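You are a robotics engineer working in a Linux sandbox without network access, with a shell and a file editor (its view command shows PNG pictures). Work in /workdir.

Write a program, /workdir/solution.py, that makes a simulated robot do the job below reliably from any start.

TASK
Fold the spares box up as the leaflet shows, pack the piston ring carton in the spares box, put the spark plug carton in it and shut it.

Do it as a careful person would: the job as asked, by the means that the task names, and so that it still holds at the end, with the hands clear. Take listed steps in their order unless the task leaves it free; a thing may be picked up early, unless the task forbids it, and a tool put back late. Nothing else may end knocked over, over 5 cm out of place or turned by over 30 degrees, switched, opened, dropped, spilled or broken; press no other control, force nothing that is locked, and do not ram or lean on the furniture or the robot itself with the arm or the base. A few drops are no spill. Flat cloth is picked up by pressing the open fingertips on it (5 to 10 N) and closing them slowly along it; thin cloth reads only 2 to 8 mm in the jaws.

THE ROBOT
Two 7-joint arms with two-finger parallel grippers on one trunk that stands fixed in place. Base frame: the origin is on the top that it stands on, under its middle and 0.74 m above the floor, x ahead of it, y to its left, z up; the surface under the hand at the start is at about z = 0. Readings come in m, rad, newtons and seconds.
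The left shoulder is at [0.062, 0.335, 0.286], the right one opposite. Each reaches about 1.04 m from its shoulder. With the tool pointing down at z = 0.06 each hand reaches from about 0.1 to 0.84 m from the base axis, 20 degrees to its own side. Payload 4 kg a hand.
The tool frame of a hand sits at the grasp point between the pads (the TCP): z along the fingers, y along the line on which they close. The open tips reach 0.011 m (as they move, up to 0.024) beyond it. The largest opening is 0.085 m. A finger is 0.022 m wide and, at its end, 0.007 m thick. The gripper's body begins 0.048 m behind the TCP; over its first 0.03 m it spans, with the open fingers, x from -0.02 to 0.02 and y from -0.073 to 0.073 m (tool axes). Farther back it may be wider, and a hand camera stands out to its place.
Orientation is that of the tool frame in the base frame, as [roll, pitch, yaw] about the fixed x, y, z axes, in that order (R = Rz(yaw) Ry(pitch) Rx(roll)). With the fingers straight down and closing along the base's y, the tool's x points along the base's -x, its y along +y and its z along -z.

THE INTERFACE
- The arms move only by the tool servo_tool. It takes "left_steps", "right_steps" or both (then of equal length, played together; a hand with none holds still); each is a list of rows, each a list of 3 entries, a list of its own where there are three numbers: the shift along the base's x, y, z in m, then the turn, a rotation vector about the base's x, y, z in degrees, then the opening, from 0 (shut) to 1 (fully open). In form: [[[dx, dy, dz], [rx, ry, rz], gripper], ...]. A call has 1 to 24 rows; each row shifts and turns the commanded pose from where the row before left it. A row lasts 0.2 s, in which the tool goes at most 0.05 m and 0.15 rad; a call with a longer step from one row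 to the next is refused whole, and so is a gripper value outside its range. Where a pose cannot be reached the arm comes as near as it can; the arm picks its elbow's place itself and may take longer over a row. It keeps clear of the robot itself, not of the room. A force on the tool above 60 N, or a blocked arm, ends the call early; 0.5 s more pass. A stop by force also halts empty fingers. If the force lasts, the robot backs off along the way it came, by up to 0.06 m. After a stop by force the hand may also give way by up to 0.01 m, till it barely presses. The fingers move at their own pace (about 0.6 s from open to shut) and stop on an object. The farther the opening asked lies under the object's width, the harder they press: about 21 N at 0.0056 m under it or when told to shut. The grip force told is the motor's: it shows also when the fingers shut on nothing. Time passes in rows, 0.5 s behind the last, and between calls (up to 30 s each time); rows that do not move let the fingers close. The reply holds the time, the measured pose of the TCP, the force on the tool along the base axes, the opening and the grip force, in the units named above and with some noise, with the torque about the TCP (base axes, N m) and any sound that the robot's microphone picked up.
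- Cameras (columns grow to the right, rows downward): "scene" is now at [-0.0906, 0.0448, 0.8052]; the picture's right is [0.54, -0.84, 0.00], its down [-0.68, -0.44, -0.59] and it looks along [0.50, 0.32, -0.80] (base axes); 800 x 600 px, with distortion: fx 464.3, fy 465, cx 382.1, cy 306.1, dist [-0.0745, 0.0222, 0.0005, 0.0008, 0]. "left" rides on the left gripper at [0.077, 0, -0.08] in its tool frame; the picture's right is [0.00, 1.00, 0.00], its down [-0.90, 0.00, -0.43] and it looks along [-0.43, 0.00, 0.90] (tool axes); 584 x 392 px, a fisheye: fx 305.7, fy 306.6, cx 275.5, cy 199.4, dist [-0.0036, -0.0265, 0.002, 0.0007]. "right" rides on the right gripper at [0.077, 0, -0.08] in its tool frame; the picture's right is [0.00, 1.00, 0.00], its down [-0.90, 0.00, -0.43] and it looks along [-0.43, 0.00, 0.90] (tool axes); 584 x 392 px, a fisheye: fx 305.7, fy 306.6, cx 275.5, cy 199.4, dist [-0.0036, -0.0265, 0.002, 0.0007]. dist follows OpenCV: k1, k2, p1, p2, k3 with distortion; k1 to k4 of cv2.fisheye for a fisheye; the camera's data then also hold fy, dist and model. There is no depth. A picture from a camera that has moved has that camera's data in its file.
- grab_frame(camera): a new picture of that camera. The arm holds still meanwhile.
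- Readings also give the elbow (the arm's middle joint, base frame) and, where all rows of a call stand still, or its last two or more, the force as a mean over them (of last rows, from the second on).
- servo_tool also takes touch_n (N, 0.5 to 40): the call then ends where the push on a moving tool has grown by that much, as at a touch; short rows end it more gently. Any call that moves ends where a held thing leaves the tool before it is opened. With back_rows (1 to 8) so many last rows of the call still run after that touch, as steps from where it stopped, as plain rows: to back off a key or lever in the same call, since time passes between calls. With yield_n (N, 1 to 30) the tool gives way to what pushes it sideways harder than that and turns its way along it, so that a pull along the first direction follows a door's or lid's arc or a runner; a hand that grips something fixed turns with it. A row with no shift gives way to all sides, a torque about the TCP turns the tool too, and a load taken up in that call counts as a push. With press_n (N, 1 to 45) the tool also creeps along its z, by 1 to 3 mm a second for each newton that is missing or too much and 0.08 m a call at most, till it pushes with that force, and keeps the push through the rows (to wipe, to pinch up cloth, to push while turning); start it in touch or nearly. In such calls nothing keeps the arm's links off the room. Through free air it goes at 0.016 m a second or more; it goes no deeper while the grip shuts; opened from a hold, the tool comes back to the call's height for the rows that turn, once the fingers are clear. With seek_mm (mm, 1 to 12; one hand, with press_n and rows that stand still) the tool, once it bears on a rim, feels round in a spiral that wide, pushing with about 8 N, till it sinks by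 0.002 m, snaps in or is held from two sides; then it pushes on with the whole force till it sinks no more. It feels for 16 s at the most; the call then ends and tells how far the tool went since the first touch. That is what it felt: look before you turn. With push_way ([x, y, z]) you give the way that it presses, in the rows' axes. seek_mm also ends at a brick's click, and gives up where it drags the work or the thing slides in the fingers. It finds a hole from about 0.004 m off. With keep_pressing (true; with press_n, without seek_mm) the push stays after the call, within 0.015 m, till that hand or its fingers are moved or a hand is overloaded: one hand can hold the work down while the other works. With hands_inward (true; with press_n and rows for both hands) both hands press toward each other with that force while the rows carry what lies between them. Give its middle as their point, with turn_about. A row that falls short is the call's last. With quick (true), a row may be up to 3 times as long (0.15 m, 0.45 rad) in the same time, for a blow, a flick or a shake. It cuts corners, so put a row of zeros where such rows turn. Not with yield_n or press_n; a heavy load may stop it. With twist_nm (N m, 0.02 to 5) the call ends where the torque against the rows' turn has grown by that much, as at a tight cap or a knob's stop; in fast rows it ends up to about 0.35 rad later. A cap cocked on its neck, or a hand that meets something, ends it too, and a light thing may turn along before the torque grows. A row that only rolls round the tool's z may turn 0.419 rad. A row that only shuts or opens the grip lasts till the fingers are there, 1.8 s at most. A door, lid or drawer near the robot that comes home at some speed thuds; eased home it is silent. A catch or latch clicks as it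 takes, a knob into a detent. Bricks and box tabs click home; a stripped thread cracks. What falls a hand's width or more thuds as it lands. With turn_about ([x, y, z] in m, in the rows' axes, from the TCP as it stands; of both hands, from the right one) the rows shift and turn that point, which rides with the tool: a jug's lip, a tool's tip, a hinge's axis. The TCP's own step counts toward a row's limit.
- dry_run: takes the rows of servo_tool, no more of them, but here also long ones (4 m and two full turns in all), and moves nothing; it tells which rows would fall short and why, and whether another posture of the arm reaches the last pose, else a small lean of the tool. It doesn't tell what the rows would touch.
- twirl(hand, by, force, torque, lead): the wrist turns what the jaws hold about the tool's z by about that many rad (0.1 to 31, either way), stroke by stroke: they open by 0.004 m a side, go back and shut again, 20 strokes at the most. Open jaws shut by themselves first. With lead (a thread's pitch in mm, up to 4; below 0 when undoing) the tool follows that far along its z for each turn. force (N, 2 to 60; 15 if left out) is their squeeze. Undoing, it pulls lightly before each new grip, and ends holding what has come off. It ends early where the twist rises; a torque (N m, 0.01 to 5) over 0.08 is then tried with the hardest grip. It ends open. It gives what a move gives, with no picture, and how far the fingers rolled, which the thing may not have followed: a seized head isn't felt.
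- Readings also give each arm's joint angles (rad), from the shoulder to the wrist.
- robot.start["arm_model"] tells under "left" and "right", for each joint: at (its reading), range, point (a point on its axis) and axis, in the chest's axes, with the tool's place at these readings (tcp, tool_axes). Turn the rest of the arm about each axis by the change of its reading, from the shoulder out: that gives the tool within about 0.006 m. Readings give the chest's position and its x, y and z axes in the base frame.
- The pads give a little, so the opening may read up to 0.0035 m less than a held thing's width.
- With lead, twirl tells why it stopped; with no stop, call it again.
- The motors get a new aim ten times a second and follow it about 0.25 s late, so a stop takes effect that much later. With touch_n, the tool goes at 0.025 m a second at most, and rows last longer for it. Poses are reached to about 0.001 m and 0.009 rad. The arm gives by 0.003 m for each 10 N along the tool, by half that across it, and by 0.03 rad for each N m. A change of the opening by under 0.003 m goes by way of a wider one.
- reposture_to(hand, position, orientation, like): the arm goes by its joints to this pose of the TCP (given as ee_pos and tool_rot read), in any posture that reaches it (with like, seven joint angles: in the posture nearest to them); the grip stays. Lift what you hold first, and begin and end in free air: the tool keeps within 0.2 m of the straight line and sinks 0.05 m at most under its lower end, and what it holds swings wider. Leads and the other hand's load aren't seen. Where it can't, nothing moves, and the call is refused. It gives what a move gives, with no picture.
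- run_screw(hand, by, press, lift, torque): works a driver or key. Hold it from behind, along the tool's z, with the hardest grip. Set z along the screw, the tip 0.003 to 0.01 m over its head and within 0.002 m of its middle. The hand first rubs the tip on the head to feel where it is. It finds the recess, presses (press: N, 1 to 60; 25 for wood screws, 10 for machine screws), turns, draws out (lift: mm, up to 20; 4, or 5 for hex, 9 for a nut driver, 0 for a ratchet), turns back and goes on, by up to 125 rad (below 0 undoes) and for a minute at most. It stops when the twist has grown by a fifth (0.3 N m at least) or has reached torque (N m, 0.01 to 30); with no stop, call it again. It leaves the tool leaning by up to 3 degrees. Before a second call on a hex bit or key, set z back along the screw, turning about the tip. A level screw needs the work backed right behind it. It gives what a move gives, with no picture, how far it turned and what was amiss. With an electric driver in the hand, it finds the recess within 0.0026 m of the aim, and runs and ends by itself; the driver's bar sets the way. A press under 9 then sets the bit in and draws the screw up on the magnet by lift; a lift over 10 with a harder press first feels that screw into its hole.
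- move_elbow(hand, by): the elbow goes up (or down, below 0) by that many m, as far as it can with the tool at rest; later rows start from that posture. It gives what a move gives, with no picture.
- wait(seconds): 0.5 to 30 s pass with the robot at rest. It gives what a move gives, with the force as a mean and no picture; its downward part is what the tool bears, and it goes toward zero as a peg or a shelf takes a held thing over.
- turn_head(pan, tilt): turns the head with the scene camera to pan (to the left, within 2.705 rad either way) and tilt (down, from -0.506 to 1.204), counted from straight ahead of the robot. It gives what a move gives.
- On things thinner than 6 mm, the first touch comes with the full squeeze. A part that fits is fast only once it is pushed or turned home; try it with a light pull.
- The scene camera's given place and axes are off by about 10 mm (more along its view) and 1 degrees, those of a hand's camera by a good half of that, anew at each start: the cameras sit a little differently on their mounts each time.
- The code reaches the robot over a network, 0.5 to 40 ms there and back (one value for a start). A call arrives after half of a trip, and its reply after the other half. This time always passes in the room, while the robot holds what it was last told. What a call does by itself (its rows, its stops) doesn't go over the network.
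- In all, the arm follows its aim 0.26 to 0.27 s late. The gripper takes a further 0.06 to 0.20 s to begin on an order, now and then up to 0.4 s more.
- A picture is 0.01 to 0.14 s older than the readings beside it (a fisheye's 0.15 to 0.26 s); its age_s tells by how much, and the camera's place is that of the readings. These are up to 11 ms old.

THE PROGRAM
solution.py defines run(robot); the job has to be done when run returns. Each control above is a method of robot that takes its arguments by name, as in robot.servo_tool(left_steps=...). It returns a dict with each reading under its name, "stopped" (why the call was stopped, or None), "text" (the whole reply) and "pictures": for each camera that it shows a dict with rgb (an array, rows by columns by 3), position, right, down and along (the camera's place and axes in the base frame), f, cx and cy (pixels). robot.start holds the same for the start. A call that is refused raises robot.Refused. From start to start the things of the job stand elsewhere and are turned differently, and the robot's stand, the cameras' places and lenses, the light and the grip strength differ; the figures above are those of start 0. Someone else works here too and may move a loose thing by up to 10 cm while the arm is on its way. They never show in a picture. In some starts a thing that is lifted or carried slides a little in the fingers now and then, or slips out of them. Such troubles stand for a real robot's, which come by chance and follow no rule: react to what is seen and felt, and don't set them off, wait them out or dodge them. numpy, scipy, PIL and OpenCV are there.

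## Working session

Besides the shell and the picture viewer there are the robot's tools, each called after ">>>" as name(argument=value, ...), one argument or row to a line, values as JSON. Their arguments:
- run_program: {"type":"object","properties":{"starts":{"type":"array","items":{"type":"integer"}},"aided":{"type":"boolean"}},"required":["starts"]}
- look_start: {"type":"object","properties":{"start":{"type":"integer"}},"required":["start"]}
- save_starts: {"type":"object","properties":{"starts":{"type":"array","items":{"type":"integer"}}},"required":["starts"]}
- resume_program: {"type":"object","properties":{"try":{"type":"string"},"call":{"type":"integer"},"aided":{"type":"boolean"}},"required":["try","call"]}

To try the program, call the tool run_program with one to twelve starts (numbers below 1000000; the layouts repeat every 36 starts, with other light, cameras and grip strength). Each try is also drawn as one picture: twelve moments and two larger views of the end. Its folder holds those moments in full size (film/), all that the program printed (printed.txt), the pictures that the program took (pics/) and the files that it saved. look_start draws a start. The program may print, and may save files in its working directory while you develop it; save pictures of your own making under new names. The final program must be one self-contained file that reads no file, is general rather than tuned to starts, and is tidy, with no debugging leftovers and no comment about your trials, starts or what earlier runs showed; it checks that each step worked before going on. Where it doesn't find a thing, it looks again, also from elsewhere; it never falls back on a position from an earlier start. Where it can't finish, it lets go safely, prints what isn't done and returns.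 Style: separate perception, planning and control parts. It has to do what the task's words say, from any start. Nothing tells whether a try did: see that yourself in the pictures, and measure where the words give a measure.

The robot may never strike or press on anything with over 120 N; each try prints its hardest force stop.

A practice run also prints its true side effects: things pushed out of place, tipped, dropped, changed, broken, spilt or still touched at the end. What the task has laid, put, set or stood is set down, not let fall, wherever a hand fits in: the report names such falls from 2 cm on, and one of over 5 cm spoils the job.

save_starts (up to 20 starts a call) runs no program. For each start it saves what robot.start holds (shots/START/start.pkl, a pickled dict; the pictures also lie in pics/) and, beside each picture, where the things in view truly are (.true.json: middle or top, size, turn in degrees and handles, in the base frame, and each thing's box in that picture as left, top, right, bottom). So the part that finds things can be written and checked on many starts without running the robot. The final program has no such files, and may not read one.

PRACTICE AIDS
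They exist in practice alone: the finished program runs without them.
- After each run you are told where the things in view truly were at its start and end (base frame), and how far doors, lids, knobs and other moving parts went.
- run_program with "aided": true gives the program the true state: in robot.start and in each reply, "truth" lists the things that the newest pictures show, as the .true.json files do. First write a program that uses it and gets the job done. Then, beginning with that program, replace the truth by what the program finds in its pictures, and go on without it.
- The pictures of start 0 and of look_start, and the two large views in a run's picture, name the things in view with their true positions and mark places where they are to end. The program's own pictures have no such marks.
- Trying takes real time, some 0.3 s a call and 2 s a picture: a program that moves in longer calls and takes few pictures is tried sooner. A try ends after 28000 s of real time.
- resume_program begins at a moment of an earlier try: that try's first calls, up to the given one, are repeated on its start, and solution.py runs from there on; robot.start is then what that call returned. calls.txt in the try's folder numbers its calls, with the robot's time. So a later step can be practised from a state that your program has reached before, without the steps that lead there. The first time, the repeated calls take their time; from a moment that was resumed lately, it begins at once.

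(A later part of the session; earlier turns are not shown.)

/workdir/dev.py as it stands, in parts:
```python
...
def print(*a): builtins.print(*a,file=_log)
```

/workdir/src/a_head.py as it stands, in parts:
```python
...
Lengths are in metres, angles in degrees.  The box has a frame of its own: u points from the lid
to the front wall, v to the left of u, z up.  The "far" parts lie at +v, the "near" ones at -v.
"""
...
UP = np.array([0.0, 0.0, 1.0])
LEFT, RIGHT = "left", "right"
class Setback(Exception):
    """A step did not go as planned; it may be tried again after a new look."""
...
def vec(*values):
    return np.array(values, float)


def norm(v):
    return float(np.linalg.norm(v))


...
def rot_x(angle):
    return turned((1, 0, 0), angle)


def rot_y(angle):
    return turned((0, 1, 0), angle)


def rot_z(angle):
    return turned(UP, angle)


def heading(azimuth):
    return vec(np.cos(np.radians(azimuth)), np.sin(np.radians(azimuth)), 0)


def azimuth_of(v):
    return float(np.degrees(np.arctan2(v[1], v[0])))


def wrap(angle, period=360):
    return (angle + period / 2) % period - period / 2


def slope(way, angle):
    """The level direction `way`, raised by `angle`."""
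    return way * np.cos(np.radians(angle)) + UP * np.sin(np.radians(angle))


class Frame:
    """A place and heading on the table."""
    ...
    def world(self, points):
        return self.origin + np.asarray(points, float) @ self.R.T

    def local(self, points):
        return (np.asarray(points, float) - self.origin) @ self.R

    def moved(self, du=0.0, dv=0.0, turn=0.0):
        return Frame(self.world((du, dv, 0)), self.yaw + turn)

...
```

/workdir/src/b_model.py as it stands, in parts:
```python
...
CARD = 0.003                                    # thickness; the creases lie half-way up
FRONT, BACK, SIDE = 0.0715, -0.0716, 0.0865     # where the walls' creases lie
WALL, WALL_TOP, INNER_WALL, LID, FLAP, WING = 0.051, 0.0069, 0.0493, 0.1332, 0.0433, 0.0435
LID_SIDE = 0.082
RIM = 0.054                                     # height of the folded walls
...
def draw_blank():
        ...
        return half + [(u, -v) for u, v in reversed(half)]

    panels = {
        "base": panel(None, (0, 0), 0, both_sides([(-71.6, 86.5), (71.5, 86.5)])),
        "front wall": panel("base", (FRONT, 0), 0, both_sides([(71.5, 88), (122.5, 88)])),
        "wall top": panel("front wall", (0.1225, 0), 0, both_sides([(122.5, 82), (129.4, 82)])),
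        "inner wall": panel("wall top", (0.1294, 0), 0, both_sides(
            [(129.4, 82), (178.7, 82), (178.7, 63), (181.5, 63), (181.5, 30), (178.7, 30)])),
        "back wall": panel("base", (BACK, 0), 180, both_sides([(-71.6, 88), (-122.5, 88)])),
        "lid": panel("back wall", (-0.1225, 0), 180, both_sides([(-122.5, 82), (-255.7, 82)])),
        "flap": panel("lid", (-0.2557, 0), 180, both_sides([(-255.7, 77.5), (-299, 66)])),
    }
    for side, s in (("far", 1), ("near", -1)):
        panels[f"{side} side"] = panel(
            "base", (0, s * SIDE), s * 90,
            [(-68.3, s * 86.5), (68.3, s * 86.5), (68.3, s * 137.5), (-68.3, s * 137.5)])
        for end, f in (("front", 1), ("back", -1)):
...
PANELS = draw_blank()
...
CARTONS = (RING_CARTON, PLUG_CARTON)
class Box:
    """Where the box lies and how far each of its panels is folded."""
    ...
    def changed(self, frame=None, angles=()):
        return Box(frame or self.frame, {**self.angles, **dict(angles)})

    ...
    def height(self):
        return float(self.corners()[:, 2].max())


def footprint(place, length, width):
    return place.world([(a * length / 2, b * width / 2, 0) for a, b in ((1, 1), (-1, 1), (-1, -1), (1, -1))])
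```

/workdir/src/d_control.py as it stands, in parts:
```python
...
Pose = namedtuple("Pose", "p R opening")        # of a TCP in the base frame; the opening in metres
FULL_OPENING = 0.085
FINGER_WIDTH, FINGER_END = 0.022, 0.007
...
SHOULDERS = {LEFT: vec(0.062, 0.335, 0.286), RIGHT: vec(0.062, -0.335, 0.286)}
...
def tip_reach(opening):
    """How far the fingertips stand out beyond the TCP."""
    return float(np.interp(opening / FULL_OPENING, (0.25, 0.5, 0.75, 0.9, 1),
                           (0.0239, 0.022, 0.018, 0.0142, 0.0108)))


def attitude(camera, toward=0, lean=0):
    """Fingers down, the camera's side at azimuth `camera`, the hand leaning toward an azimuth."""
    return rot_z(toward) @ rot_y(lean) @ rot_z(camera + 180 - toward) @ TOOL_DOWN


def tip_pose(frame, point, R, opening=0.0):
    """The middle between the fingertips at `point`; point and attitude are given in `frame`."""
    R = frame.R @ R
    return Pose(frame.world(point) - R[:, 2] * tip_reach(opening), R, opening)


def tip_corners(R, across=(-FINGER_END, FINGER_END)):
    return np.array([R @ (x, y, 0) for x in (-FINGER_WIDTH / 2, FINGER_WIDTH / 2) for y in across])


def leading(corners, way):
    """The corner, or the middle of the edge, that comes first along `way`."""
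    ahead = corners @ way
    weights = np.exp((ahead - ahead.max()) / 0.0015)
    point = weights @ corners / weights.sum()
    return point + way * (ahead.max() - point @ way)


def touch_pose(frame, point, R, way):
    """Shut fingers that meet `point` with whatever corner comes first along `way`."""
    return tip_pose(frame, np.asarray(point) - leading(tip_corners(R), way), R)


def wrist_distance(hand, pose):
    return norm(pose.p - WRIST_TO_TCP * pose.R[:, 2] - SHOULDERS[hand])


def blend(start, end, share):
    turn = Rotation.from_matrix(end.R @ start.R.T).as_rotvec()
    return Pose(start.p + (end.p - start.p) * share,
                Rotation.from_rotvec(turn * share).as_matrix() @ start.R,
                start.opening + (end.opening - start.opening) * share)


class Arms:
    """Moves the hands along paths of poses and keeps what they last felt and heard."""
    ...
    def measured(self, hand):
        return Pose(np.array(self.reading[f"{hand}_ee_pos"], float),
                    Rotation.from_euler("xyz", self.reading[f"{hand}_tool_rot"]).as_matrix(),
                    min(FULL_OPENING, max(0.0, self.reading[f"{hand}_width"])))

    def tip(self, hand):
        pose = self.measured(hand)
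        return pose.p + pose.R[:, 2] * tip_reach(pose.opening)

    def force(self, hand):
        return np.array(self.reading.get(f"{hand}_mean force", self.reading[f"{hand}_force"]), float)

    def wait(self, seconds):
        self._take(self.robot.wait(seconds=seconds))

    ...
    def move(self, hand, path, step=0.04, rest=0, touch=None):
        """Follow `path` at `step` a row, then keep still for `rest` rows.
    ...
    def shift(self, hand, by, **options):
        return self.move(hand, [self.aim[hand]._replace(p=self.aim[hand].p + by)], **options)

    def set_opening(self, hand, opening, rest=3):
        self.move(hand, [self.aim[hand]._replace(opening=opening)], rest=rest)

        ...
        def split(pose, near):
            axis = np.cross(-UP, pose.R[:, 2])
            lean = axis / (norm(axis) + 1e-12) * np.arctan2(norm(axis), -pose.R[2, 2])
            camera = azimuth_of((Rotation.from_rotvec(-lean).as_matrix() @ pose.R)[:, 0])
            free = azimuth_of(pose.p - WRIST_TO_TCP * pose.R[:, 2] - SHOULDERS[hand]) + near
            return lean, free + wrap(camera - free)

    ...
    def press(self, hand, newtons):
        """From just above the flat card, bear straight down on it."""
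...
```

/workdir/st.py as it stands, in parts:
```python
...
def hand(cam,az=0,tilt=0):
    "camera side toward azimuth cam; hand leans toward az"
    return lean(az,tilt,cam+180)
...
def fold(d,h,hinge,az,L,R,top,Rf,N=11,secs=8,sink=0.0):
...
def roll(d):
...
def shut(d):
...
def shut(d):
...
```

```bash
cd /workdir; cat > src/e_plan.py <<'E'
# ============================================================================= planning

# The box is folded where both arms reach every edge of it with an upright hand; for the lid it is
# drawn further along, away from the left shoulder.
TRAY_PLACE = Frame(rot_z(-45) @ (0.12, 0.525, 0), -45)
LID_PLACE = TRAY_PLACE.moved(0.09)
EASY_REACH = 0.70                               # from shoulder to wrist
FRONT_LINE = -0.018                             # v at which the right hand works on the front wall
FINGER_ROOM = 0.008                             # between a carton and each open pad

Fold = namedtuple("Fold", "panel crease outward length overfold seconds sink")

# Card keeps a little over half of a fold, and more when the fold is held: hence the overfolds.
FAR_SIDE = Fold("far side", (0, SIDE), 90, WALL, 147, 8, 0.004)
NEAR_SIDE = Fold("near side", (0, -SIDE), -90, WALL, 147, 8, 0.004)
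FAR_WING = Fold("far wing", (-0.2, LID_SIDE), 90, WING, 155, 8, 0)
NEAR_WING = Fold("near wing", (-0.2, -LID_SIDE), -90, WING, 157, 8, 0)
# The flap is creased less, so that it springs against the front wall and keeps the lid shut.
LID_FLAP = Fold("flap", (-0.2557, 0), 180, FLAP, 108, 1, 0)


def viewpoint(hand, target, distance, camera):
    """A pose whose tool points at `target`, leaning toward its shoulder as far as reach asks."""
    toward = azimuth_of(SHOULDERS[hand] - target)
    for lean in range(0, 41, 2):
        R = attitude(camera, toward, lean)
        pose = Pose(target - R[:, 2] * distance, R, 0.0)
        if wrist_distance(hand, pose) < EASY_REACH - 0.02:
            break
    return pose


def holding_attitude(frame, spot):
    """For the right hand: lean away from the far edge, and further if `spot` is a long reach."""
    options = [attitude(90, toward, lean) for lean in range(21, 38, 2) for toward in (-80, -95, -65, -50)
               if lean * np.sin(np.radians(-toward)) > 20]
    reaches = [wrist_distance(RIGHT, tip_pose(frame, (*spot, 0), R)) for R in options]
    return options[int(np.argmin(np.maximum(reaches, EASY_REACH)))]


def front_point(wall, bend, along=INNER_WALL):
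    """A point of the inner wall, with the front wall raised by `wall` and the inner wall bent on."""
    way = heading(0)
    return (vec(FRONT, FRONT_LINE, CARD / 2) + WALL * slope(way, wall)
            + WALL_TOP * slope(way, wall + bend / 2) + along * slope(way, wall + bend))


def lid_point(wall, lid, along, outside=CARD / 2):
    """A point of the lid's middle line, with the back wall and the lid folded by these angles."""
    way = heading(180)
    return (vec(BACK, 0, CARD / 2) + WALL * slope(way, wall) + along * slope(way, wall + lid)
            + outside * slope(way, wall + lid - 90))


def gap_between(a, b):
    """The room between two convex outlines on the table; below zero where they overlap."""
    a, b = np.asarray(a)[:, :2], np.asarray(b)[:, :2]
    edges = np.vstack([np.roll(a, 1, axis=0) - a, np.roll(b, 1, axis=0) - b])
    normals = edges[:, ::-1] * (1, -1) / np.linalg.norm(edges, axis=1, keepdims=True)
    on_a, on_b = a @ normals.T, b @ normals.T
    return float(np.maximum(on_a.min(0) - on_b.max(0), on_b.min(0) - on_a.max(0)).max())


def working_room(box):
    """The part of the table that the blank and the fingers round it will sweep over."""
    fingers = [(0.222, FRONT_LINE - 0.015, 0), (0.222, FRONT_LINE + 0.015, 0), (0.13, 0.16, 0), (0.13, -0.16, 0)]
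    points = np.vstack([box.corners(), Box(TRAY_PLACE).corners(), TRAY_PLACE.world(fingers)])
    return cv2.convexHull(points[:, :2].astype(np.float32))[:, 0].astype(float)


def grip_outline(carton, place):
    return footprint(place, 0.03, carton.size[1] + 2 * (FINGER_ROOM + 0.014))


def carton_grip(carton, place, floor, opening):
    """The left hand upright over a carton that lies on `floor`, closing across its width."""
    outward = azimuth_of(place.origin - SHOULDERS[LEFT])
    R = attitude(outward + wrap(place.yaw - outward, 180))
    tips = floor + carton.size[2] - 0.013
    return Pose(place.origin + UP * (tips + tip_reach(carton.size[1])), R, opening)


def parking_places(carton, room, others):
    """Places beside the working room where the left hand can leave a carton and fetch it again."""
    for u in np.arange(0.22, 0.43, 0.01):
        for v in np.arange(-0.12, 0.081, 0.01):
            for turn in (0, 45, 90, 135):
                place = TRAY_PLACE.moved(u, v, turn)
                body, grip = footprint(place, *carton.size[:2]), grip_outline(carton, place)
                if (gap_between(body, room) > 0.015
                        and wrist_distance(LEFT, carton_grip(carton, place, 0, 0)) < EASY_REACH + 0.015
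                        and all(min(gap_between(body, other_body), gap_between(grip, other_body),
                                    gap_between(body, other_grip)) > 0.012
                                for other_body, other_grip in others)):
                    yield place


def lies_inside(carton, place, box):
    """In the box, and clear of where the wings and the flap come down."""
    u, v, _ = box.frame.local(footprint(place, *carton.size[:2])).T
    return u.min() > BACK and u.max() < 0.054 and np.abs(v).max() < 0.077


E
cat > src/f_skills.py <<'E'
# ============================================================================= the hands' work

class Folder:
    """The folding moves.  Each one works on the box as it was last seen."""

    def __init__(self, arms, watch):
        self.arms = arms
        self.watch = watch

    @property
    def frame(self):
        return self.watch.box.frame

    def fly(self, hand, point, R, opening=0.0):
        self.watch.fly(hand, tip_pose(self.frame, point, R, opening))

    def hold_down(self, hand, spot, R, newtons):
        self.fly(hand, (*spot, 0.02 - tip_corners(R)[:, 2].min()), R)
        self.arms.press(hand, newtons)

    def meet_edge(self, hand, edge, outward, R, newtons):
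        """Slide a fingertip over the table till it bears on a cut edge.

        Returns the pose for a given place of its leading corner, where that corner is now, and
        how far the arm gives under the load.
        """
        arms, frame = self.arms, self.frame
        corners = tip_corners(R)
        corner = corners[corners @ outward < (corners @ outward).min() + 0.001].mean(axis=0)

        def pose(point):
            return tip_pose(frame, point - corner, R)

        def felt():
            return frame.local(arms.tip(hand)) + corner

        edge, way = vec(edge[0], edge[1], 0), frame.R @ outward
        arms.move(hand, [pose(edge + outward * 0.006 + UP * 0.006)], step=0.02)
        arms.move(hand, [pose(edge + outward * 0.006 - UP * 0.0007)], step=0.004, rest=2)
        arms.shift(hand, -way * 0.011 - UP * max(0, felt()[2]), step=0.003, rest=2)
        for _ in range(3):
            load = arms.force(hand) @ way
            if load > 0.85 * newtons:
                break
            arms.shift(hand, -way * min(0.005, (newtons - load) / 1600), step=0.003, rest=2)
        if arms.force(hand) @ way < 0.6 * newtons:
            raise Setback("the finger did not meet the card's edge")
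        return pose, felt(), (arms.measured(hand).p - arms.aim[hand].p) @ way

    def start_crease(self, hand, fold, R):
        """Lift a flat panel by its edge, far enough that a fingertip gets under it afterwards."""
        outward, length = heading(fold.outward), fold.length
        pose, edge, give = self.meet_edge(hand, vec(*fold.crease, 0) + outward * length, outward, R, 11)
        crease = (edge - outward * length) * (1, 1, 0)
        self.arms.move(hand, [pose(crease + outward * ((length - give) * np.cos(a) - 0.002 * np.sin(a))
                                   + UP * (length - give / 2) * np.sin(a))
                              for a in np.radians((3, 6, 9, 12, 15, 20, 25, 30, 35, 40))], rest=1)
        self.arms.move(hand, [pose(crease + outward * (length * out + 0.008) + UP * up)
                              for out, up in ((0.77, 0.62 * length), (1, 0.4 * length), (1, 0.003))], step=0.02)

    def fold_panel(self, hand, fold, camera, lean_back=0):
        """Raise a panel, press it over, hold it there and let it spring back."""
        arms, outward, length = self.arms, heading(fold.outward), fold.length
        crease = vec(*fold.crease, CARD / 2)
        if self.watch.box.angles[fold.panel] < 12:
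            self.start_crease(hand, fold, attitude(camera))

        def behind(angle):
            if angle <= 65:
                point = (crease + length * slope(outward, angle) - outward * 0.004
                         - UP * np.interp(angle, (10, 60), (0.007, 0.009)))
                return touch_pose(self.frame, point, attitude(camera), -outward)
            R = attitude(camera, fold.outward, np.interp(angle, (60, 130), (0, lean_back)))
            inward = slope(outward, angle + 90)
            point = crease + (length - 0.009) * slope(outward, angle) - inward * CARD / 2
            return touch_pose(self.frame, point, R, inward)

        start = touch_pose(self.frame, crease + outward * (length + 0.006) + UP * 0.002, attitude(camera), -outward)
        angles = [10, 15, 22, 30, 40, 50, 60, 75, *np.linspace(90, fold.overfold, 7)]
        arms.move(hand, [start] + [behind(angle) for angle in angles], rest=1)
        if fold.sink:
            arms.shift(hand, -UP * fold.sink, step=0.002)
        arms.wait(fold.seconds)
        arms.move(hand, [behind(angle) for angle in np.linspace(fold.overfold, 0.45 * fold.overfold, 6)])

    def fold_far(self, fold):
        u = fold.crease[0]
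        self.fly(LEFT, (u, fold.crease[1] + fold.length + 0.018, 0.06), attitude(90))
        self.hold_down(RIGHT, (u, -0.03), holding_attitude(self.frame, (u, -0.03)), 25)
        self.watch.confirm(LEFT)
        self.fold_panel(LEFT, fold, 90)

    def fold_near(self, fold):
        u = fold.crease[0]
        self.hold_down(LEFT, (u, -fold.crease[1] - 0.047), attitude(90, 90, 12), 30)
        self.fly(RIGHT, (u, fold.crease[1] - fold.length - 0.018, 0.06), attitude(90))
        self.watch.confirm(RIGHT)
        self.fold_panel(RIGHT, fold, 90, lean_back=25)

    def fold_flap(self):
        self.fly(LEFT, (-0.315, 0, 0.06), attitude(180))
        self.hold_down(RIGHT, (-0.16, 0), attitude(0, -30, 18), 28)
        self.watch.confirm(LEFT)
        self.fold_panel(LEFT, LID_FLAP, 180)

    def draw_by_far_side(self, place):
        """Take the upright far side between the left fingers and slide the blank to `place`."""
        R = attitude(180)
        self.fly(LEFT, (0, SIDE, 0.075), R, 0.034)
        self.arms.move(LEFT, [tip_pose(self.frame, (0, SIDE, 0.022), R, 0.034)], step=0.02)
        start = tip_pose(self.frame, (0, SIDE, 0.022), R)
        self.arms.move(LEFT, [start], rest=4)
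        if self.arms.measured(LEFT).opening < 0.001:
            raise Setback("the fingers shut beside the wall")
        end = tip_pose(place, (0, SIDE, 0.022), R)
        self.watch.expect(frame=place)
        self.arms.move(LEFT, [blend(start, end, k) for k in np.linspace(0, 1, 20)[1:]], step=0.01, rest=2)
        self.arms.move(LEFT, [tip_pose(place, (0, SIDE, z), R, 0.034) for z in (0.022, 0.022, 0.022, 0.075)])

    def fold_ear(self, hand, side, end, camera, pitch=0):
        """Sweep an ear inward, then pinch it against its side so that it stays square."""
        def jaws(u, inner, outer, height=0.014, lean=2):
            point = vec(0, side * SIDE, CARD / 2) + rot_x(-2 * side) @ (end * u, -side * (inner + outer) / 2, height)
            return tip_pose(self.frame, point, rot_x(-side * lean) @ attitude(camera, 0, pitch), abs(inner - outer))

        arms = self.arms
        self.watch.fly(hand, jaws(0.118, -0.05, -0.05, 0.07, 18))
        arms.move(hand, [jaws(0.118, -0.042, -0.042, 0.011, 18)], step=0.02)
        arms.move(hand, [jaws(0.118, 0.007, 0.007, 0.008, 18), jaws(0.116, 0.022, 0.022, 0.008, 18),
                         jaws(0.105, 0.028, 0.028, 0.010, 12)], step=0.01, rest=1)
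        arms.move(hand, [jaws(0.105, 0.027, -0.012)], rest=3)
        arms.move(hand, [jaws(0.085, 0.030, -0.010), jaws(0.06, 0.032, -0.006), jaws(0.036, 0.028, -0.002)],
                  step=0.01, rest=1)
        arms.move(hand, [jaws(0.036, 0.028 - 0.015 * k, -0.002 + 0.001 * k) for k in (0.25, 0.5, 0.75, 1)], rest=3)
        arms.move(hand, [jaws(0.036, 0.026, -0.002, height) for height in (0.014, 0.014, 0.07)], step=0.015, rest=1)

    def fold_near_ears(self, ends):
        self.hold_down(LEFT, (0, 0.04), attitude(90, 90, 12), 20)
        for end in ends:
            self.fold_ear(RIGHT, -1, end, 0, pitch=8 if end < 0 else 0)

    def fold_far_ears(self, ends):
        self.fly(LEFT, (0, 0.15, 0.09), attitude(180, 90, 18))
        self.hold_down(RIGHT, (0, -0.01), attitude(0, -85, 10), 12)
        for end in ends:
            self.fold_ear(LEFT, 1, end, 180)

    def curl_front(self):
        """Lift the front strip by its end, twice, so that both its creases begin to give."""
        R, outward, edge = attitude(0), heading(0), front_point(0, 0)
        for newtons, walls, lag, sink in ((10, (1.5, 3, 4.5, 6, 8, 10, 12, 14, 16), 0.004, 0.0005),
                                          (8, (2, 4, 6, 8, 10, 12, 14, 17, 20, 23, 26, 29, 32, 35), 0.003, 0.005)):
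            pose, met, give = self.meet_edge(RIGHT, edge, outward, R, newtons)
            self.arms.move(RIGHT, [pose(met + front_point(wall, min(2 * wall, 30 + wall)) - edge
                                        - vec(np.interp(wall, (7, 25), (give, lag)), 0, min(sink, wall / 1000)))
                                   for wall in walls], rest=1)
            half = 0.6 * walls[-1]
            self.arms.move(RIGHT, [pose(front_point(half, 2 * half) + (0.012, 0, 0.0005 - sink)),
                                   pose(vec(0.193, FRONT_LINE, 0.001 * walls[-1] - 0.005))], step=0.01)

    def front_jaws(self, point, opening, pitch=0, frame=None):
        """The right hand astride the front wall, with the pad of its inner finger at `point`."""
        R = rot_y(pitch) @ attitude(90, -90, 8)
        return tip_pose(frame or self.frame, np.asarray(point) + R[:, 1] * opening / 2, R, opening)

    def roll_front(self):
        """Raise the front wall, roll the inner wall over the ears and pinch it home."""
        arms, v = self.arms, FRONT_LINE
        self.hold_down(LEFT, (-0.04, v), attitude(170, 170, 12), 22)
        self.fly(RIGHT, (0.2, v, 0.05), attitude(0))
        self.watch.confirm(RIGHT)
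        if self.watch.box.angles["front wall"] < 10:
            self.curl_front()

        def behind(wall, bend, opening, pitch):
            point = front_point(wall, bend, 0.036) + CARD / 2 * slope(heading(0), wall + bend - 90)
            if wall + bend < 90:
                point[0] = front_point(wall, bend)[0]
            return self.front_jaws(point + rot_y(pitch) @ (FINGER_END, 0, 0) - (0.002, 0, 0), opening, pitch)

        arms.fly(RIGHT, self.front_jaws((0.202, v, 0.02), 0), 0.03)
        arms.move(RIGHT, [behind(*stage) for stage in (
            (20, 40, 0, 0), (30, 55, 0, 0), (40, 62, 0.01, 0), (55, 70, 0.03, 5), (70, 72, 0.045, 10),
            (80, 78, 0.05, 10), (88, 88, 0.048, 10))], step=0.008, rest=2)
        arms.move(RIGHT, [self.front_jaws((u, v, z), opening, pitch) for u, z, opening, pitch in (
            (0.036, 0.045, 0.04, 8), (0.036, 0.035, 0.038, 5), (0.036, 0.025, 0.038, 3),
            (0.037, 0.015, 0.038, 0), (0.038, 0.008, 0.037, 0))], step=0.008, rest=1)
        for u, z, opening in ((0.046, 0.008, 0.028), (0.056, 0.008, 0.018), (0.068, 0.008, 0), (0.068, 0.003, 0)):
            arms.move(RIGHT, [self.front_jaws((u, v, z), opening)], step=0.008, rest=4)
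        self.let_go_of_front(self.frame)

    def let_go_of_front(self, frame):
        self.arms.move(RIGHT, [self.front_jaws((0.053, FRONT_LINE, 0.006), 0.03, frame=frame)], rest=3)
        self.arms.shift(RIGHT, UP * 0.075)

    def click_tabs(self):
        """Press on the top of the front wall, which sends its tabs into the slots."""
        self.watch.fly(RIGHT, self.front_jaws((0.066, FRONT_LINE, RIM + 0.012), 0))
        self.arms.move(RIGHT, [self.front_jaws((0.066, FRONT_LINE, RIM - 0.006), 0)], step=0.003, rest=2)
        self.arms.shift(RIGHT, UP * 0.03)

    def draw_by_front(self, place):
        """Take the front wall between the right fingers and slide the tray to `place`."""
        self.watch.fly(RIGHT, self.front_jaws((0.053, FRONT_LINE, 0.075), 0.03))
        self.arms.move(RIGHT, [self.front_jaws((0.053, FRONT_LINE, 0.02), 0.03)], step=0.02)
        start = self.front_jaws((0.068, FRONT_LINE, 0.02), 0)
        self.arms.move(RIGHT, [start], rest=4)
        if self.arms.measured(RIGHT).opening < 0.003:
            raise Setback("the fingers shut beside the front wall")
        end = self.front_jaws((0.068, FRONT_LINE, 0.02), 0, frame=place)
        self.watch.expect(frame=place)
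        self.arms.move(RIGHT, [blend(start, end, k) for k in np.linspace(0, 1, 10)[1:]], step=0.012, rest=2)
        self.arms.move(RIGHT, [self.front_jaws((0.053, FRONT_LINE, 0.02), 0.03, frame=place)], rest=3)
        self.arms.shift(RIGHT, UP * 0.06)

    def swing_back_wall(self):
        """Break the back wall's crease by swinging the lid up by its far wing."""
        crease, level = vec(BACK, 0, CARD / 2), rot_y(-20) @ attitude(180)

        def on_wing(angle, opening=0.0, clear=0.0):
            point = vec(-0.196, LID_SIDE, 0.017) - level[:, 2] * clear
            return tip_pose(self.frame, crease + rot_y(angle) @ (point - crease), rot_y(angle) @ level, opening)

        arms = self.arms
        self.watch.fly(LEFT, on_wing(0, 0.034, 0.05))
        self.hold_down(RIGHT, (0.03, -0.015), attitude(0, -10, 25), 20)
        self.watch.confirm(LEFT)
        arms.move(LEFT, [on_wing(0, 0.034)], step=0.02)
        arms.move(LEFT, [on_wing(0)], rest=4)
        if arms.measured(LEFT).opening < 0.001:
            raise Setback("the fingers shut beside the wing")
        arms.move(LEFT, [on_wing(angle) for angle in (2, 5, *range(10, 56, 5), 55, 55, 48, 41, 34, 27)])
        arms.set_opening(LEFT, 0.026)
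        arms.move(LEFT, [on_wing(27, 0.026, 0.05)])

    def raise_lid(self):
        """Stand the back wall up from behind and crease the lid forward on it."""
        R = attitude(180)

        def behind(wall, lid):
            if wall + lid >= 85:
                return touch_pose(self.frame, lid_point(wall, lid, 0.118), R, slope(heading(180), wall + lid + 90))
            u, _, z = lid_point(wall, lid, LID, 0)
            point = (u + 0.0005, 0, max(0.003, z - np.interp(wall + lid, (30, 70), (0.022, 0.015))))
            return touch_pose(self.frame, point, R, heading(0))

        arms = self.arms
        if self.watch.box.angles["back wall"] < 10:
            self.swing_back_wall()
            self.watch.expect(angles={"back wall": 17})
            self.fly(LEFT, (-0.28, 0, 0.012), R)
        else:
            self.fly(LEFT, (-0.28, 0, 0.012), R)
            self.hold_down(RIGHT, (0.03, -0.015), attitude(0, -10, 25), 20)
        arms.move(LEFT, [behind(wall, 0) for wall in (8, 14, 20, 25, *range(30, 91, 10))]
                  + [behind(90, lid) for lid in (5, 10, 15, 20, 24)], step=0.02)
        arms.wait(8)
        arms.move(LEFT, [behind(wall, 10) for wall in (90, 75, 60, 45, 35)], step=0.03)
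        arms.shift(LEFT, self.frame.R @ (-0.03, 0, 0))

    def shut_lid(self):
        """The left jaws bring the lid over and back the box; the right finger tucks the flap in."""
        arms, frame = self.arms, self.frame
        astride, on_rim, tucking, back = attitude(90, 180, 33), attitude(0, -10, 25), attitude(0, -55, 9), heading(180)

        def on_lid(wall, lid, along=0.12, opening=0.0):
            finger = tip_corners(astride, (opening / 2, opening / 2 + FINGER_END))
            corner = leading(finger, slope(back, wall + lid + 90))
            return tip_pose(frame, lid_point(wall, lid, along) - corner, astride, opening)

        def on_flap(angle):
            u, _, z = lid_point(90, 65, LID, 0) + FLAP * slope(back, 155 + angle)
            return touch_pose(frame, (u + 0.0005, 0, max(RIM + 0.0025, z - 0.011)), tucking, back)

        def lower(drop):
            arms.move(LEFT, [ajar._replace(p=ajar.p - UP * drop)], step=0.004, rest=2)
            if norm(arms.force(LEFT)) > 15:
                raise Setback("the lid is blocked")

        self.watch.fly(LEFT, on_lid(25, 10))
        self.watch.fly(RIGHT, touch_pose(frame, (0.061, -0.012, 0.07), on_rim, back), height=0.08)
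        arms.move(RIGHT, [touch_pose(frame, (0.061, -0.012, RIM - 0.0025), on_rim, back)], step=0.005, rest=2)
        if arms.force(RIGHT)[2] < 3:
            raise Setback("the finger did not find the front wall")
        arms.move(LEFT, [on_lid(*angles) for angles in ((40, 10), (55, 15), (70, 15), (85, 15))], step=0.02)
        arms.move(LEFT, [on_lid(90, *stage) for stage in (
            (20, 0.118, 0), (30, 0.11, 0.02), (40, 0.095, 0.05), (47, 0.08, FULL_OPENING))], step=0.01, rest=2)
        arms.move(RIGHT, [touch_pose(frame, (0.075, -0.012, 0.06), on_rim, back),
                          touch_pose(frame, (0.11, 0, 0.07), tucking, back)])
        arms.move(LEFT, [on_lid(90, lid, 0.076, FULL_OPENING) for lid in (53, 59, 65)], step=0.01, rest=1)
        ajar = arms.aim[LEFT]
        arms.move(RIGHT, [on_flap(angle) for angle in (50, 60, 70, 80, 90, 97, 103)], step=0.005, rest=2)
        lower(0.008)
        lower(0.016)
        arms.move(RIGHT, [touch_pose(frame, point, tucking, back) for point in ((0.09, 0, 0.062), (0.13, 0, 0.1))],
                  step=0.015)
        lower(0.032)
        arms.wait(8)
        arms.shift(LEFT, frame.R @ (-0.003, 0, 0.01), step=0.003)
        arms.shift(LEFT, frame.R @ (-0.03, 0, 0.06), step=0.02)


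class Carrier:
    """Picks cartons up and sets them down with the left hand."""

    def __init__(self, arms, watch):
        self.arms = arms
        self.watch = watch

    def holds(self, carton):
        return abs(self.arms.measured(LEFT).opening - carton.size[1]) < 0.007

    def pick(self, carton):
        opening = carton.size[1] + 2 * FINGER_ROOM
        for _ in range(3):
            place, floor = self.watch.cartons[carton.name]
            above = carton_grip(carton, place, floor + 0.07, FULL_OPENING)
            self.watch.fly(LEFT, above)
            if self.watch.confirm_carton(carton):
                break
        else:
            raise Setback(f"the {carton.name} is not where it was seen")
        place, floor = self.watch.cartons[carton.name]
        self.arms.move(LEFT, [carton_grip(carton, place, floor + 0.06, opening)], rest=2)
        self.arms.move(LEFT, [carton_grip(carton, place, floor, opening)], step=0.012, rest=1)
        self.arms.set_opening(LEFT, carton.size[1] - 0.012)
        if not self.holds(carton):
            raise Setback(f"the fingers missed the {carton.name}")

    def put(self, carton, place, floor, clear):
        """Carry the carton with its underside `clear` of the table and set it down on `floor`."""
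        arms, squeeze = self.arms, self.arms.aim[LEFT].opening
        above = carton_grip(carton, place, clear, squeeze)
        arms.fly(LEFT, above, above.p[2] - tip_reach(squeeze))
        if not self.holds(carton):
            raise Setback(f"the {carton.name} slipped out of the fingers")
        if not arms.move(LEFT, [carton_grip(carton, place, floor - 0.006, squeeze)], step=0.005, touch=4):
            raise Setback(f"the {carton.name} found no rest")
        arms.set_opening(LEFT, carton.size[1] + 0.008)
        arms.shift(LEFT, UP * 0.065, step=0.02)


E
cat > src/g_job.py <<'E'
# ============================================================================= the job

class Watch:
    """Knows where the things are, and brings the cameras round to find out."""

    def __init__(self, arms, eyes):
        self.arms = arms
        self.eyes = eyes
        self.box = None
        self.cartons = {}
        self.right_away = False

    def expect(self, frame=None, angles=()):
        self.box = self.box.changed(frame, angles)

    def fly(self, hand, pose, height=None):
        if hand == RIGHT and self.right_away:
            self.right_away = False
            self.arms.fly(RIGHT, self.standby(), 0.32)
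        self.arms.fly(hand, pose, height or max(0.06, self.box.height() + 0.035))

    def standby(self):
        return tip_pose(TRAY_PLACE, (0.33, -0.13, 0.15), attitude(45, -90, 15))

    def right_aside(self):
        if not self.right_away:
            self.fly(RIGHT, self.standby(), 0.1)

    def right_well_away(self):
        """Clear the whole working place for the left arm."""
        if not self.right_away:
            self.arms.fly(RIGHT, tip_pose(TRAY_PLACE, (0.5, -0.42, 0.32), attitude(45)), 0.32)
            self.right_away = True

    def view(self, hand, target, distance, camera):
        self.fly(hand, viewpoint(hand, target, distance, camera))
        return self.eyes.shoot(hand)

    def survey(self):
        self.box = Box(self.eyes.find_blank())
        self.right_well_away()
        frame = self.box.frame
        views = [self.view(LEFT, frame.world((u, 0, 0)), distance, frame.yaw + camera)
                 for u, distance, camera in ((-0.05, 0.24, 150), (-0.05, 0.24, 90), (0.06, 0.2, 0))]
        self.box = self.eyes.calibrate(LEFT, views, self.box)

    def calibrate_right(self):
        frame = self.box.frame
        self.fly(LEFT, tip_pose(frame, (0, 0.2, 0.12), attitude(90)))
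        views = [self.view(RIGHT, frame.world((u, 0, 0)), 0.18, frame.yaw + camera)
                 for u, camera in ((0.08, 20), (0.06, 95))]
        self.box = self.eyes.calibrate(RIGHT, views, self.box)
        self.right_aside()

    def inspect(self, u):
        self.right_aside()
        frame = self.box.frame
        view = self.view(LEFT, frame.world((u, 0, 0)), max(0.2, self.box.height() + 0.06), frame.yaw + 90)
        self.box = self.eyes.track([view], self.box)

    def confirm(self, hand):
        self.box = self.eyes.track([self.eyes.shoot(hand)], self.box)

    def find_cartons(self):
        views = [self.view(LEFT, TRAY_PLACE.world((u, 0, 0)), 0.24, TRAY_PLACE.yaw + camera)
                 for u, camera in ((0.15, 0), (0.3, 0))]
        for carton in CARTONS:
            self.cartons[carton.name] = self.eyes.find_carton(views, carton, self.box)
        return views

    def confirm_carton(self, carton):
        self.cartons[carton.name] = self.eyes.find_carton([self.eyes.shoot(LEFT)], carton, self.box)
        return True


class Job:
    def __init__(self, robot):
        self.arms = Arms(robot)
        self.watch = Watch(self.arms, Eyes(robot))
        self.folder = Folder(self.arms, self.watch)
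        self.carrier = Carrier(self.arms, self.watch)

    def steps(self):
        f, w = self.folder, self.watch

        def step(act, u, **angles):
            def do():
                act()
                w.expect(angles={k.replace("_", " "): a for k, a in angles.items()})
                w.inspect(u)
            return do
        return [
            ("survey", w.survey), ("park", self.clear_working_room), ("calibrate", w.calibrate_right),
            ("far side", step(lambda: f.fold_far(FAR_SIDE), 0, far_side=85)),
            ("draw", step(lambda: f.draw_by_far_side(TRAY_PLACE), 0)),
            ("near side", step(lambda: f.fold_near(NEAR_SIDE), 0, near_side=85)),
            ("near ears", step(lambda: f.fold_near_ears((-1, 1)), 0, near_back_ear=88, near_front_ear=88)),
            ("far ears", step(lambda: f.fold_far_ears((-1, 1)), 0, far_back_ear=88, far_front_ear=88)),
            ("front", step(f.roll_front, 0, front_wall=90, wall_top=81, inner_wall=98)),
            ("tabs", f.click_tabs),
            ("draw2", step(lambda: f.draw_by_front(LID_PLACE), -0.1)),
            ("far wing", step(lambda: f.fold_far(FAR_WING), -0.14, far_wing=90)),
            ("near wing", step(lambda: f.fold_near(NEAR_WING), -0.14, near_wing=90)),
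            ("flap", step(f.fold_flap, -0.14, flap=58)),
            ("lid up", step(f.raise_lid, 0, back_wall=45, lid=10)),
            ("pack", self.pack),
            ("shut", step(f.shut_lid, 0, back_wall=88, lid=92, flap=87)),
        ]

    def clear_working_room(self):
        w = self.watch
        views = w.find_cartons()
        room = working_room(w.box)
        for carton, other in (CARTONS, CARTONS[::-1]):
            place = w.cartons[carton.name][0]
            if gap_between(footprint(place, *carton.size[:2]), room) > 0.008:
                continue
            there = w.cartons[other.name][0]
            spots = list(parking_places(carton, room, [(footprint(there, *other.size[:2]), grip_outline(other, there))]))
            spot = min(spots, key=lambda s: norm(TRAY_PLACE.local(s.origin) - (0.27, 0, 0)))
            self.carrier.pick(carton)
            self.carrier.put(carton, spot, 0, 0.035)
            w.confirm_carton(carton)

    def pack(self):
        w = self.watch
        w.right_well_away()
        for carton in CARTONS:
            self.carrier.pick(carton)
            self.carrier.put(carton, w.box.frame.moved(*carton.berth), CARD, RIM + 0.014)
            w.inspect(0)


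def run(robot):
    job = Job(robot)
    for name, step in job.steps():
        step()
E
cat > src/c_perc.py <<'E'
class Eyes:
    def __init__(self, robot):
        self.robot = robot


E
cat > build.sh <<'E'
#!/bin/bash
cd /workdir; cat src/a_head.py src/b_model.py src/c_perc.py src/d_control.py src/e_plan.py src/f_skills.py src/g_job.py > core.py; python3 -c "import core"
E
chmod +x build.sh; ./build.sh
cat > harness.py <<'E'
"dev harness: logging proxy + truth stubs"
import sys, inspect, pickle, time, os, glob, traceback, copy
import numpy as np
import core
from core import *
NAMES={'far side':'right side','near side':'left side','far front ear':'right front ear','far back ear':'right back ear','near front ear':'left front ear','near back ear':'left back ear',
 'front wall':'front wall','wall top':'wall top','inner wall':'inner wall','back wall':'back wall','lid':'lid','flap':'lid flap','far wing':'right lid wing','near wing':'left lid wing'}
SHORT={'far side':'fs','near side':'ns','far front ear':'ffe','far back ear':'fbe','near front ear':'nfe','near back ear':'nbe','front wall':'fw','wall top':'wt','inner wall':'iw','back wall':'bw','lid':'lid','flap':'fl','far wing':'fwi','near wing':'nwi'}
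def true_box(T,fresh,hint=-45):
    b=T['spares box']; yaw=wrap(b['yaw']-90-hint,180)+hint; R=rot_z(yaw)[:2,:2]
    P={'right side':(0,.0864),'left side':(0,-.0864),'front wall':(.0715,0),'back wall':(-.0716,0),'lid':None}
    E=[np.array(b['centre'][:2])]
    for n,p in P.items():
        if p and 'spares box '+n in fresh and 'spares box' in fresh: E.append(np.array(T['spares box '+n]['pivot'][:2])-R@p)
    ang={k:0. for k in PANELS}
    for k,n in NAMES.items():
        if 'spares box '+n in T: ang[k]=T['spares box '+n]['now']
    return Box(Frame(np.mean(E,0),yaw),ang)
class Proxy:
    def __init__(s,robot):
        s._r=robot; s.start=robot.start; s.T={}; s.fresh=set(); s.n=0; s.job=None; s.log=open('log.txt','a',buffering=1); s.last={}; s.stage=''; s.pics=0
        s.see(robot.start)
    def see(s,r):
        s.fresh=set()
        for t in r.get('truth',[]): s.T[t['name']]=t; s.fresh.add(t['name'])
    def truth(s): return true_box(s.T,s.fresh) if 'spares box' in s.T else None
    def say(s,*a): print(*a,file=s.log)
    def __getattr__(s,name):
        f=getattr(s._r,name)
        def call(**kw):
            r=f(**kw); s.n+=1; s.see(r)
            try: s.note(name,kw,r)
            except Exception: s.say(traceback.format_exc())
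            return r
        return call
    def note(s,name,kw,r):
        fr=sys._getframe(2); st=[]
        while fr:
            if fr.f_code.co_filename.endswith('core.py'): st.append(fr.f_code.co_name)
            fr=fr.f_back
        st=[x for x in st[::-1] if x not in('do','<lambda>','run','move','<listcomp>','attempt')]
        tb=s.truth(); box=s.job.watch.box if s.job and s.job.watch.box else tb
        o=f"{s.n} {r['time_s']:.0f}s {'/'.join(st[-2:])}"
        if name=='grab_frame':
            s.pics+=1; f=f"v{s.n:03d}_{kw['camera']}.pkl"
            pickle.dump(dict(pic=r['pictures'][kw['camera']],hand=kw['camera'],stage=s.stage,stack=st,reading={k:v for k,v in r.items() if k!='pictures'},
                truth=tb and (tb.frame.origin,tb.frame.yaw,tb.angles),belief=box and (box.frame.origin,box.frame.yaw,box.angles),T=copy.deepcopy(s.T)),open(f,'wb')); o+=' '+f
        hands=[h for h in SHOULDERS if h+'_steps' in kw] or ([h for h in SHOULDERS if np.linalg.norm(r[h+'_force'])>2] if name=='wait' else [])
        for h in hands:
            R=Rotation.from_euler('xyz',r[h+'_tool_rot']).as_matrix(); tip=np.array(r[h+'_ee_pos'])+R[:,2]*tip_reach(r[h+'_width'])
            F=np.array(r.get(h+'_mean force',r[h+'_force'])); fm=box.frame if box else Frame((0,0),0)
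            o+=f" {h[0]}({','.join('%.0f'%x if abs(x)>10 else '%.1f'%x for x in fm.local(tip)*1000)})"
            if np.linalg.norm(F)>1.8: o+=f" F({','.join('%.0f'%x for x in F@fm.R)})"
            if r[h+'_width']>0.0008: o+=f" w{r[h+'_width']*1000:.0f}"
        if tb and 'spares box' in s.fresh:
            if box:
                e=box.frame.local(tb.frame.origin)*1000; y=wrap(tb.frame.yaw-box.frame.yaw)
                if np.abs(e).max()>1.5 or abs(y)>1: o+=f" box({e[0]:.0f},{e[1]:.0f},{y:.0f}d)"
            if s.T['spares box']['tilt']>1: o+=f" tilt{s.T['spares box']['tilt']}"
        if tb:
            for k,a in tb.angles.items():
                if k in SHORT and abs(a-s.last.get(k,0))>=1.5: o+=f" {SHORT[k]}={a:.0f}"; s.last[k]=a
        extra=[l for l in r['text'].split('\n') if not l.startswith(('time_s','left_','right_','chest','head','left joints','right joints'))]
        if name!='grab_frame': o+=' '+' '.join(extra)[:200]
        s.say(o)
class TrueEyes(core.Eyes):
    def shoot(s,hand): return s.robot.grab_frame(camera=hand)['pictures'][hand]
    def find_blank(s): return s.robot.truth().frame
    def calibrate(s,hand,views,box): return s.robot.truth()
    def track(s,views,box): return s.robot.truth()
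    def find_carton(s,views,carton,box):
        t=s.robot.T[carton.name]; return Frame(t['centre'],t['yaw']),max(0,t['centre'][2]-carton.size[2]/2)
def summary(p):
    tb=p.truth()
    if tb: p.say('==',p.stage,'%.0fs'%(time.time()-p.t0),' '.join(f"{SHORT[k]}={a:.0f}" for k,a in tb.angles.items() if k in SHORT and abs(a)>1.5))
def go(robot,true=True,until=None):
    if true: core.Eyes=TrueEyes
    p=Proxy(robot); job=p.job=core.Job(p); p.t0=time.time(); first=0; saved={}
    key=lambda r:np.r_[r['time_s']/100,r['left_ee_pos'],r['right_ee_pos'],r['left_joint angles'],r['right_joint angles']]
    if robot.start['time_s']>0:
        best=min(((np.abs(S['key']-key(robot.start)).max(),f,S) for f in glob.glob('/workdir/runs/*/states.pkl') for S in pickle.load(open(f,'rb')).values()),key=lambda x:x[0])
        S=best[2]; p.say('resumed',best[:2],S['next']); first=S['next']; p.n=S['n']; p.T={**S['T'],**p.T}
        job.arms.aim=S['aim']; job.arms.clicks=S['clicks']; job.watch.__dict__.update(S['watch']); job.watch.eyes.__dict__.update(S['eyes'])
    try:
        for i,(name,step) in enumerate(job.steps()):
            if i<first: continue
            p.stage=name; step(); summary(p)
            saved[i]=copy.deepcopy(dict(key=key(job.arms.reading),next=i+1,n=p.n,T=p.T,aim=job.arms.aim,clicks=job.arms.clicks,
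                watch={k:v for k,v in job.watch.__dict__.items() if k not in('arms','eyes')},eyes={k:v for k,v in job.watch.eyes.__dict__.items() if k!='robot'}))
            pickle.dump(saved,open('states.pkl','wb'))
            if name==until: break
    except Exception:
        p.say('FAILED',p.stage,traceback.format_exc()[-700:]); summary(p)
E
cat > solution.py <<'E'
import sys; sys.path.insert(0,'/workdir')
import harness
def run(robot): harness.go(robot)
E
python3 -c "import harness"
```

```text
(no output)
```

>>> run_program(
  starts=[6],
  aided=true,
)

```text
start 6: the program ran to its end; ended at 270 s after 132 calls; force stops 0; side effects: none; picture: runs/042_start6/film.png
truly, at the start (base frame, m): spares box middle [0.374, 0.335, 0.002], turned 32.0 degrees; piston ring carton middle [0.608, 0.21, 0.009], turned -104.0 degrees; spares box inside top [0.373, 0.337, 0.003], turned 32.0 degrees; spark plug carton middle [0.576, 0.074, 0.011], turned -136.0 degrees; bottle cap middle [0.587, -0.615, 0.194], turned 135.0 degrees; solvent bottle middle [0.587, -0.615, 0.099], turned 135.0 degrees; spares box right back ear middle [0.418, 0.477, 0.002], turned to 0.0 degrees (shut 90.0, open 0.0); spares box right lid wing middle [0.358, 0.552, 0.002], turned to 0.0 degrees (shut 90.0, open 0.0); spares box right side middle [0.469, 0.395, 0.002], turned to -0.0 degrees (shut 90.0, open 0.0); wash pan middle [0.75, -0.453, 0.051], turned 135.0 degrees; spares box lid middle [0.274, 0.496, 0.002], turned to -0.0 degrees (shut 90.0, open 0.0); spares box back wall middle [0.322, 0.418, 0.002], turned to -0.0 degrees (shut 90.0, open 0.0); spares box lid flap middle [0.227, 0.57, 0.002], turned to 0.0 degrees (shut 90.0, open 0.0);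 spares box right front ear middle [0.521, 0.312, 0.002], turned to -0.0 degrees (shut 90.0, open 0.0); spares box left lid wing middle [0.186, 0.445, 0.002], turned to 0.0 degrees (shut 90.0, open 0.0); spares box front wall middle [0.426, 0.253, 0.002], turned to -0.0 degrees (shut 90.0, open 0.0)
truly, at the end (base frame, m): spares box middle [0.456, 0.287, 0.002], turned 44.0 degrees; piston ring carton middle [0.667, 0.102, 0.009], turned 135.0 degrees; spares box inside top [0.455, 0.288, 0.003], turned 44.0 degrees; spark plug carton middle [0.613, 0.047, 0.011], turned 135.0 degrees; spares box right front ear middle [0.546, 0.279, 0.029], turned to 89.9 degrees (shut 90.0, open 0.0); spares box right side middle [0.519, 0.349, 0.027], turned to 85.4 degrees (shut 90.0, open 0.0); spares box left side middle [0.392, 0.225, 0.027], turned to 84.1 degrees (shut 90.0, open 0.0); spares box left front ear middle [0.461, 0.196, 0.03], turned to 89.6 degrees (shut 90.0, open 0.0); spares box left back ear middle [0.365, 0.293, 0.03], turned to 90.0 degrees (shut 90.0, open 0.0); spares box right back ear middle [0.452, 0.377, 0.029], turned to 91.0 degrees (shut 90.0, open 0.0); spares box front wall middle [0.524, 0.217, 0.002], turned to 0.0 degrees (shut 90.0, open 0.0); spares box wall top middle [0.544, 0.196, 0.002], turned to -0.0 degrees (shut 90.0, open 0.0); spares box back wall middle [0.388, 0.356, 0.002], turned to 0.0 degrees (shut 90.0, open 0.0); spares box inner wall middle [0.564, 0.176, 0.002], turned to -0.0 degrees (shut 90.0, open 0.0); spares box lid middle [0.324, 0.422, 0.002], turned to 0.0 degrees (shut 90.0, open 0.0); spares box left lid wing middle [0.249, 0.354, 0.002], turned to 0.1 degrees (shut 90.0, open 0.0)
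truly, parts that move: spares box right back ear turns from 90 (shut) to 0 (open) degrees: 0 at the start, -20.3 to 170.9 on the way, 91 at the end; spares box right lid wing turns from 90 (shut) to 0 (open) degrees: 0 at the start, 0 to 0 on the way, 0 at the end; spares box right side turns from 90 (shut) to 0 (open) degrees: -0 at the start, -0 to 143.5 on the way, 85.4 at the end; spares box lid turns from 90 (shut) to 0 (open) degrees: -0 at the start, -0.1 to 0.1 on the way, 0 at the end; spares box back wall turns from 90 (shut) to 0 (open) degrees: -0 at the start, -0.3 to 0.1 on the way, 0 at the end; spares box lid flap turns from 90 (shut) to 0 (open) degrees: 0 at the start, 0 to 0 on the way, 0 at the end; spares box right front ear turns from 90 (shut) to 0 (open) degrees: -0 at the start, -20.3 to 168.7 on the way, 89.9 at the end; spares box left lid wing turns from 90 (shut) to 0 (open) degrees: 0 at the start, 0 to 0.1 on the way, 0.1 at the end
```

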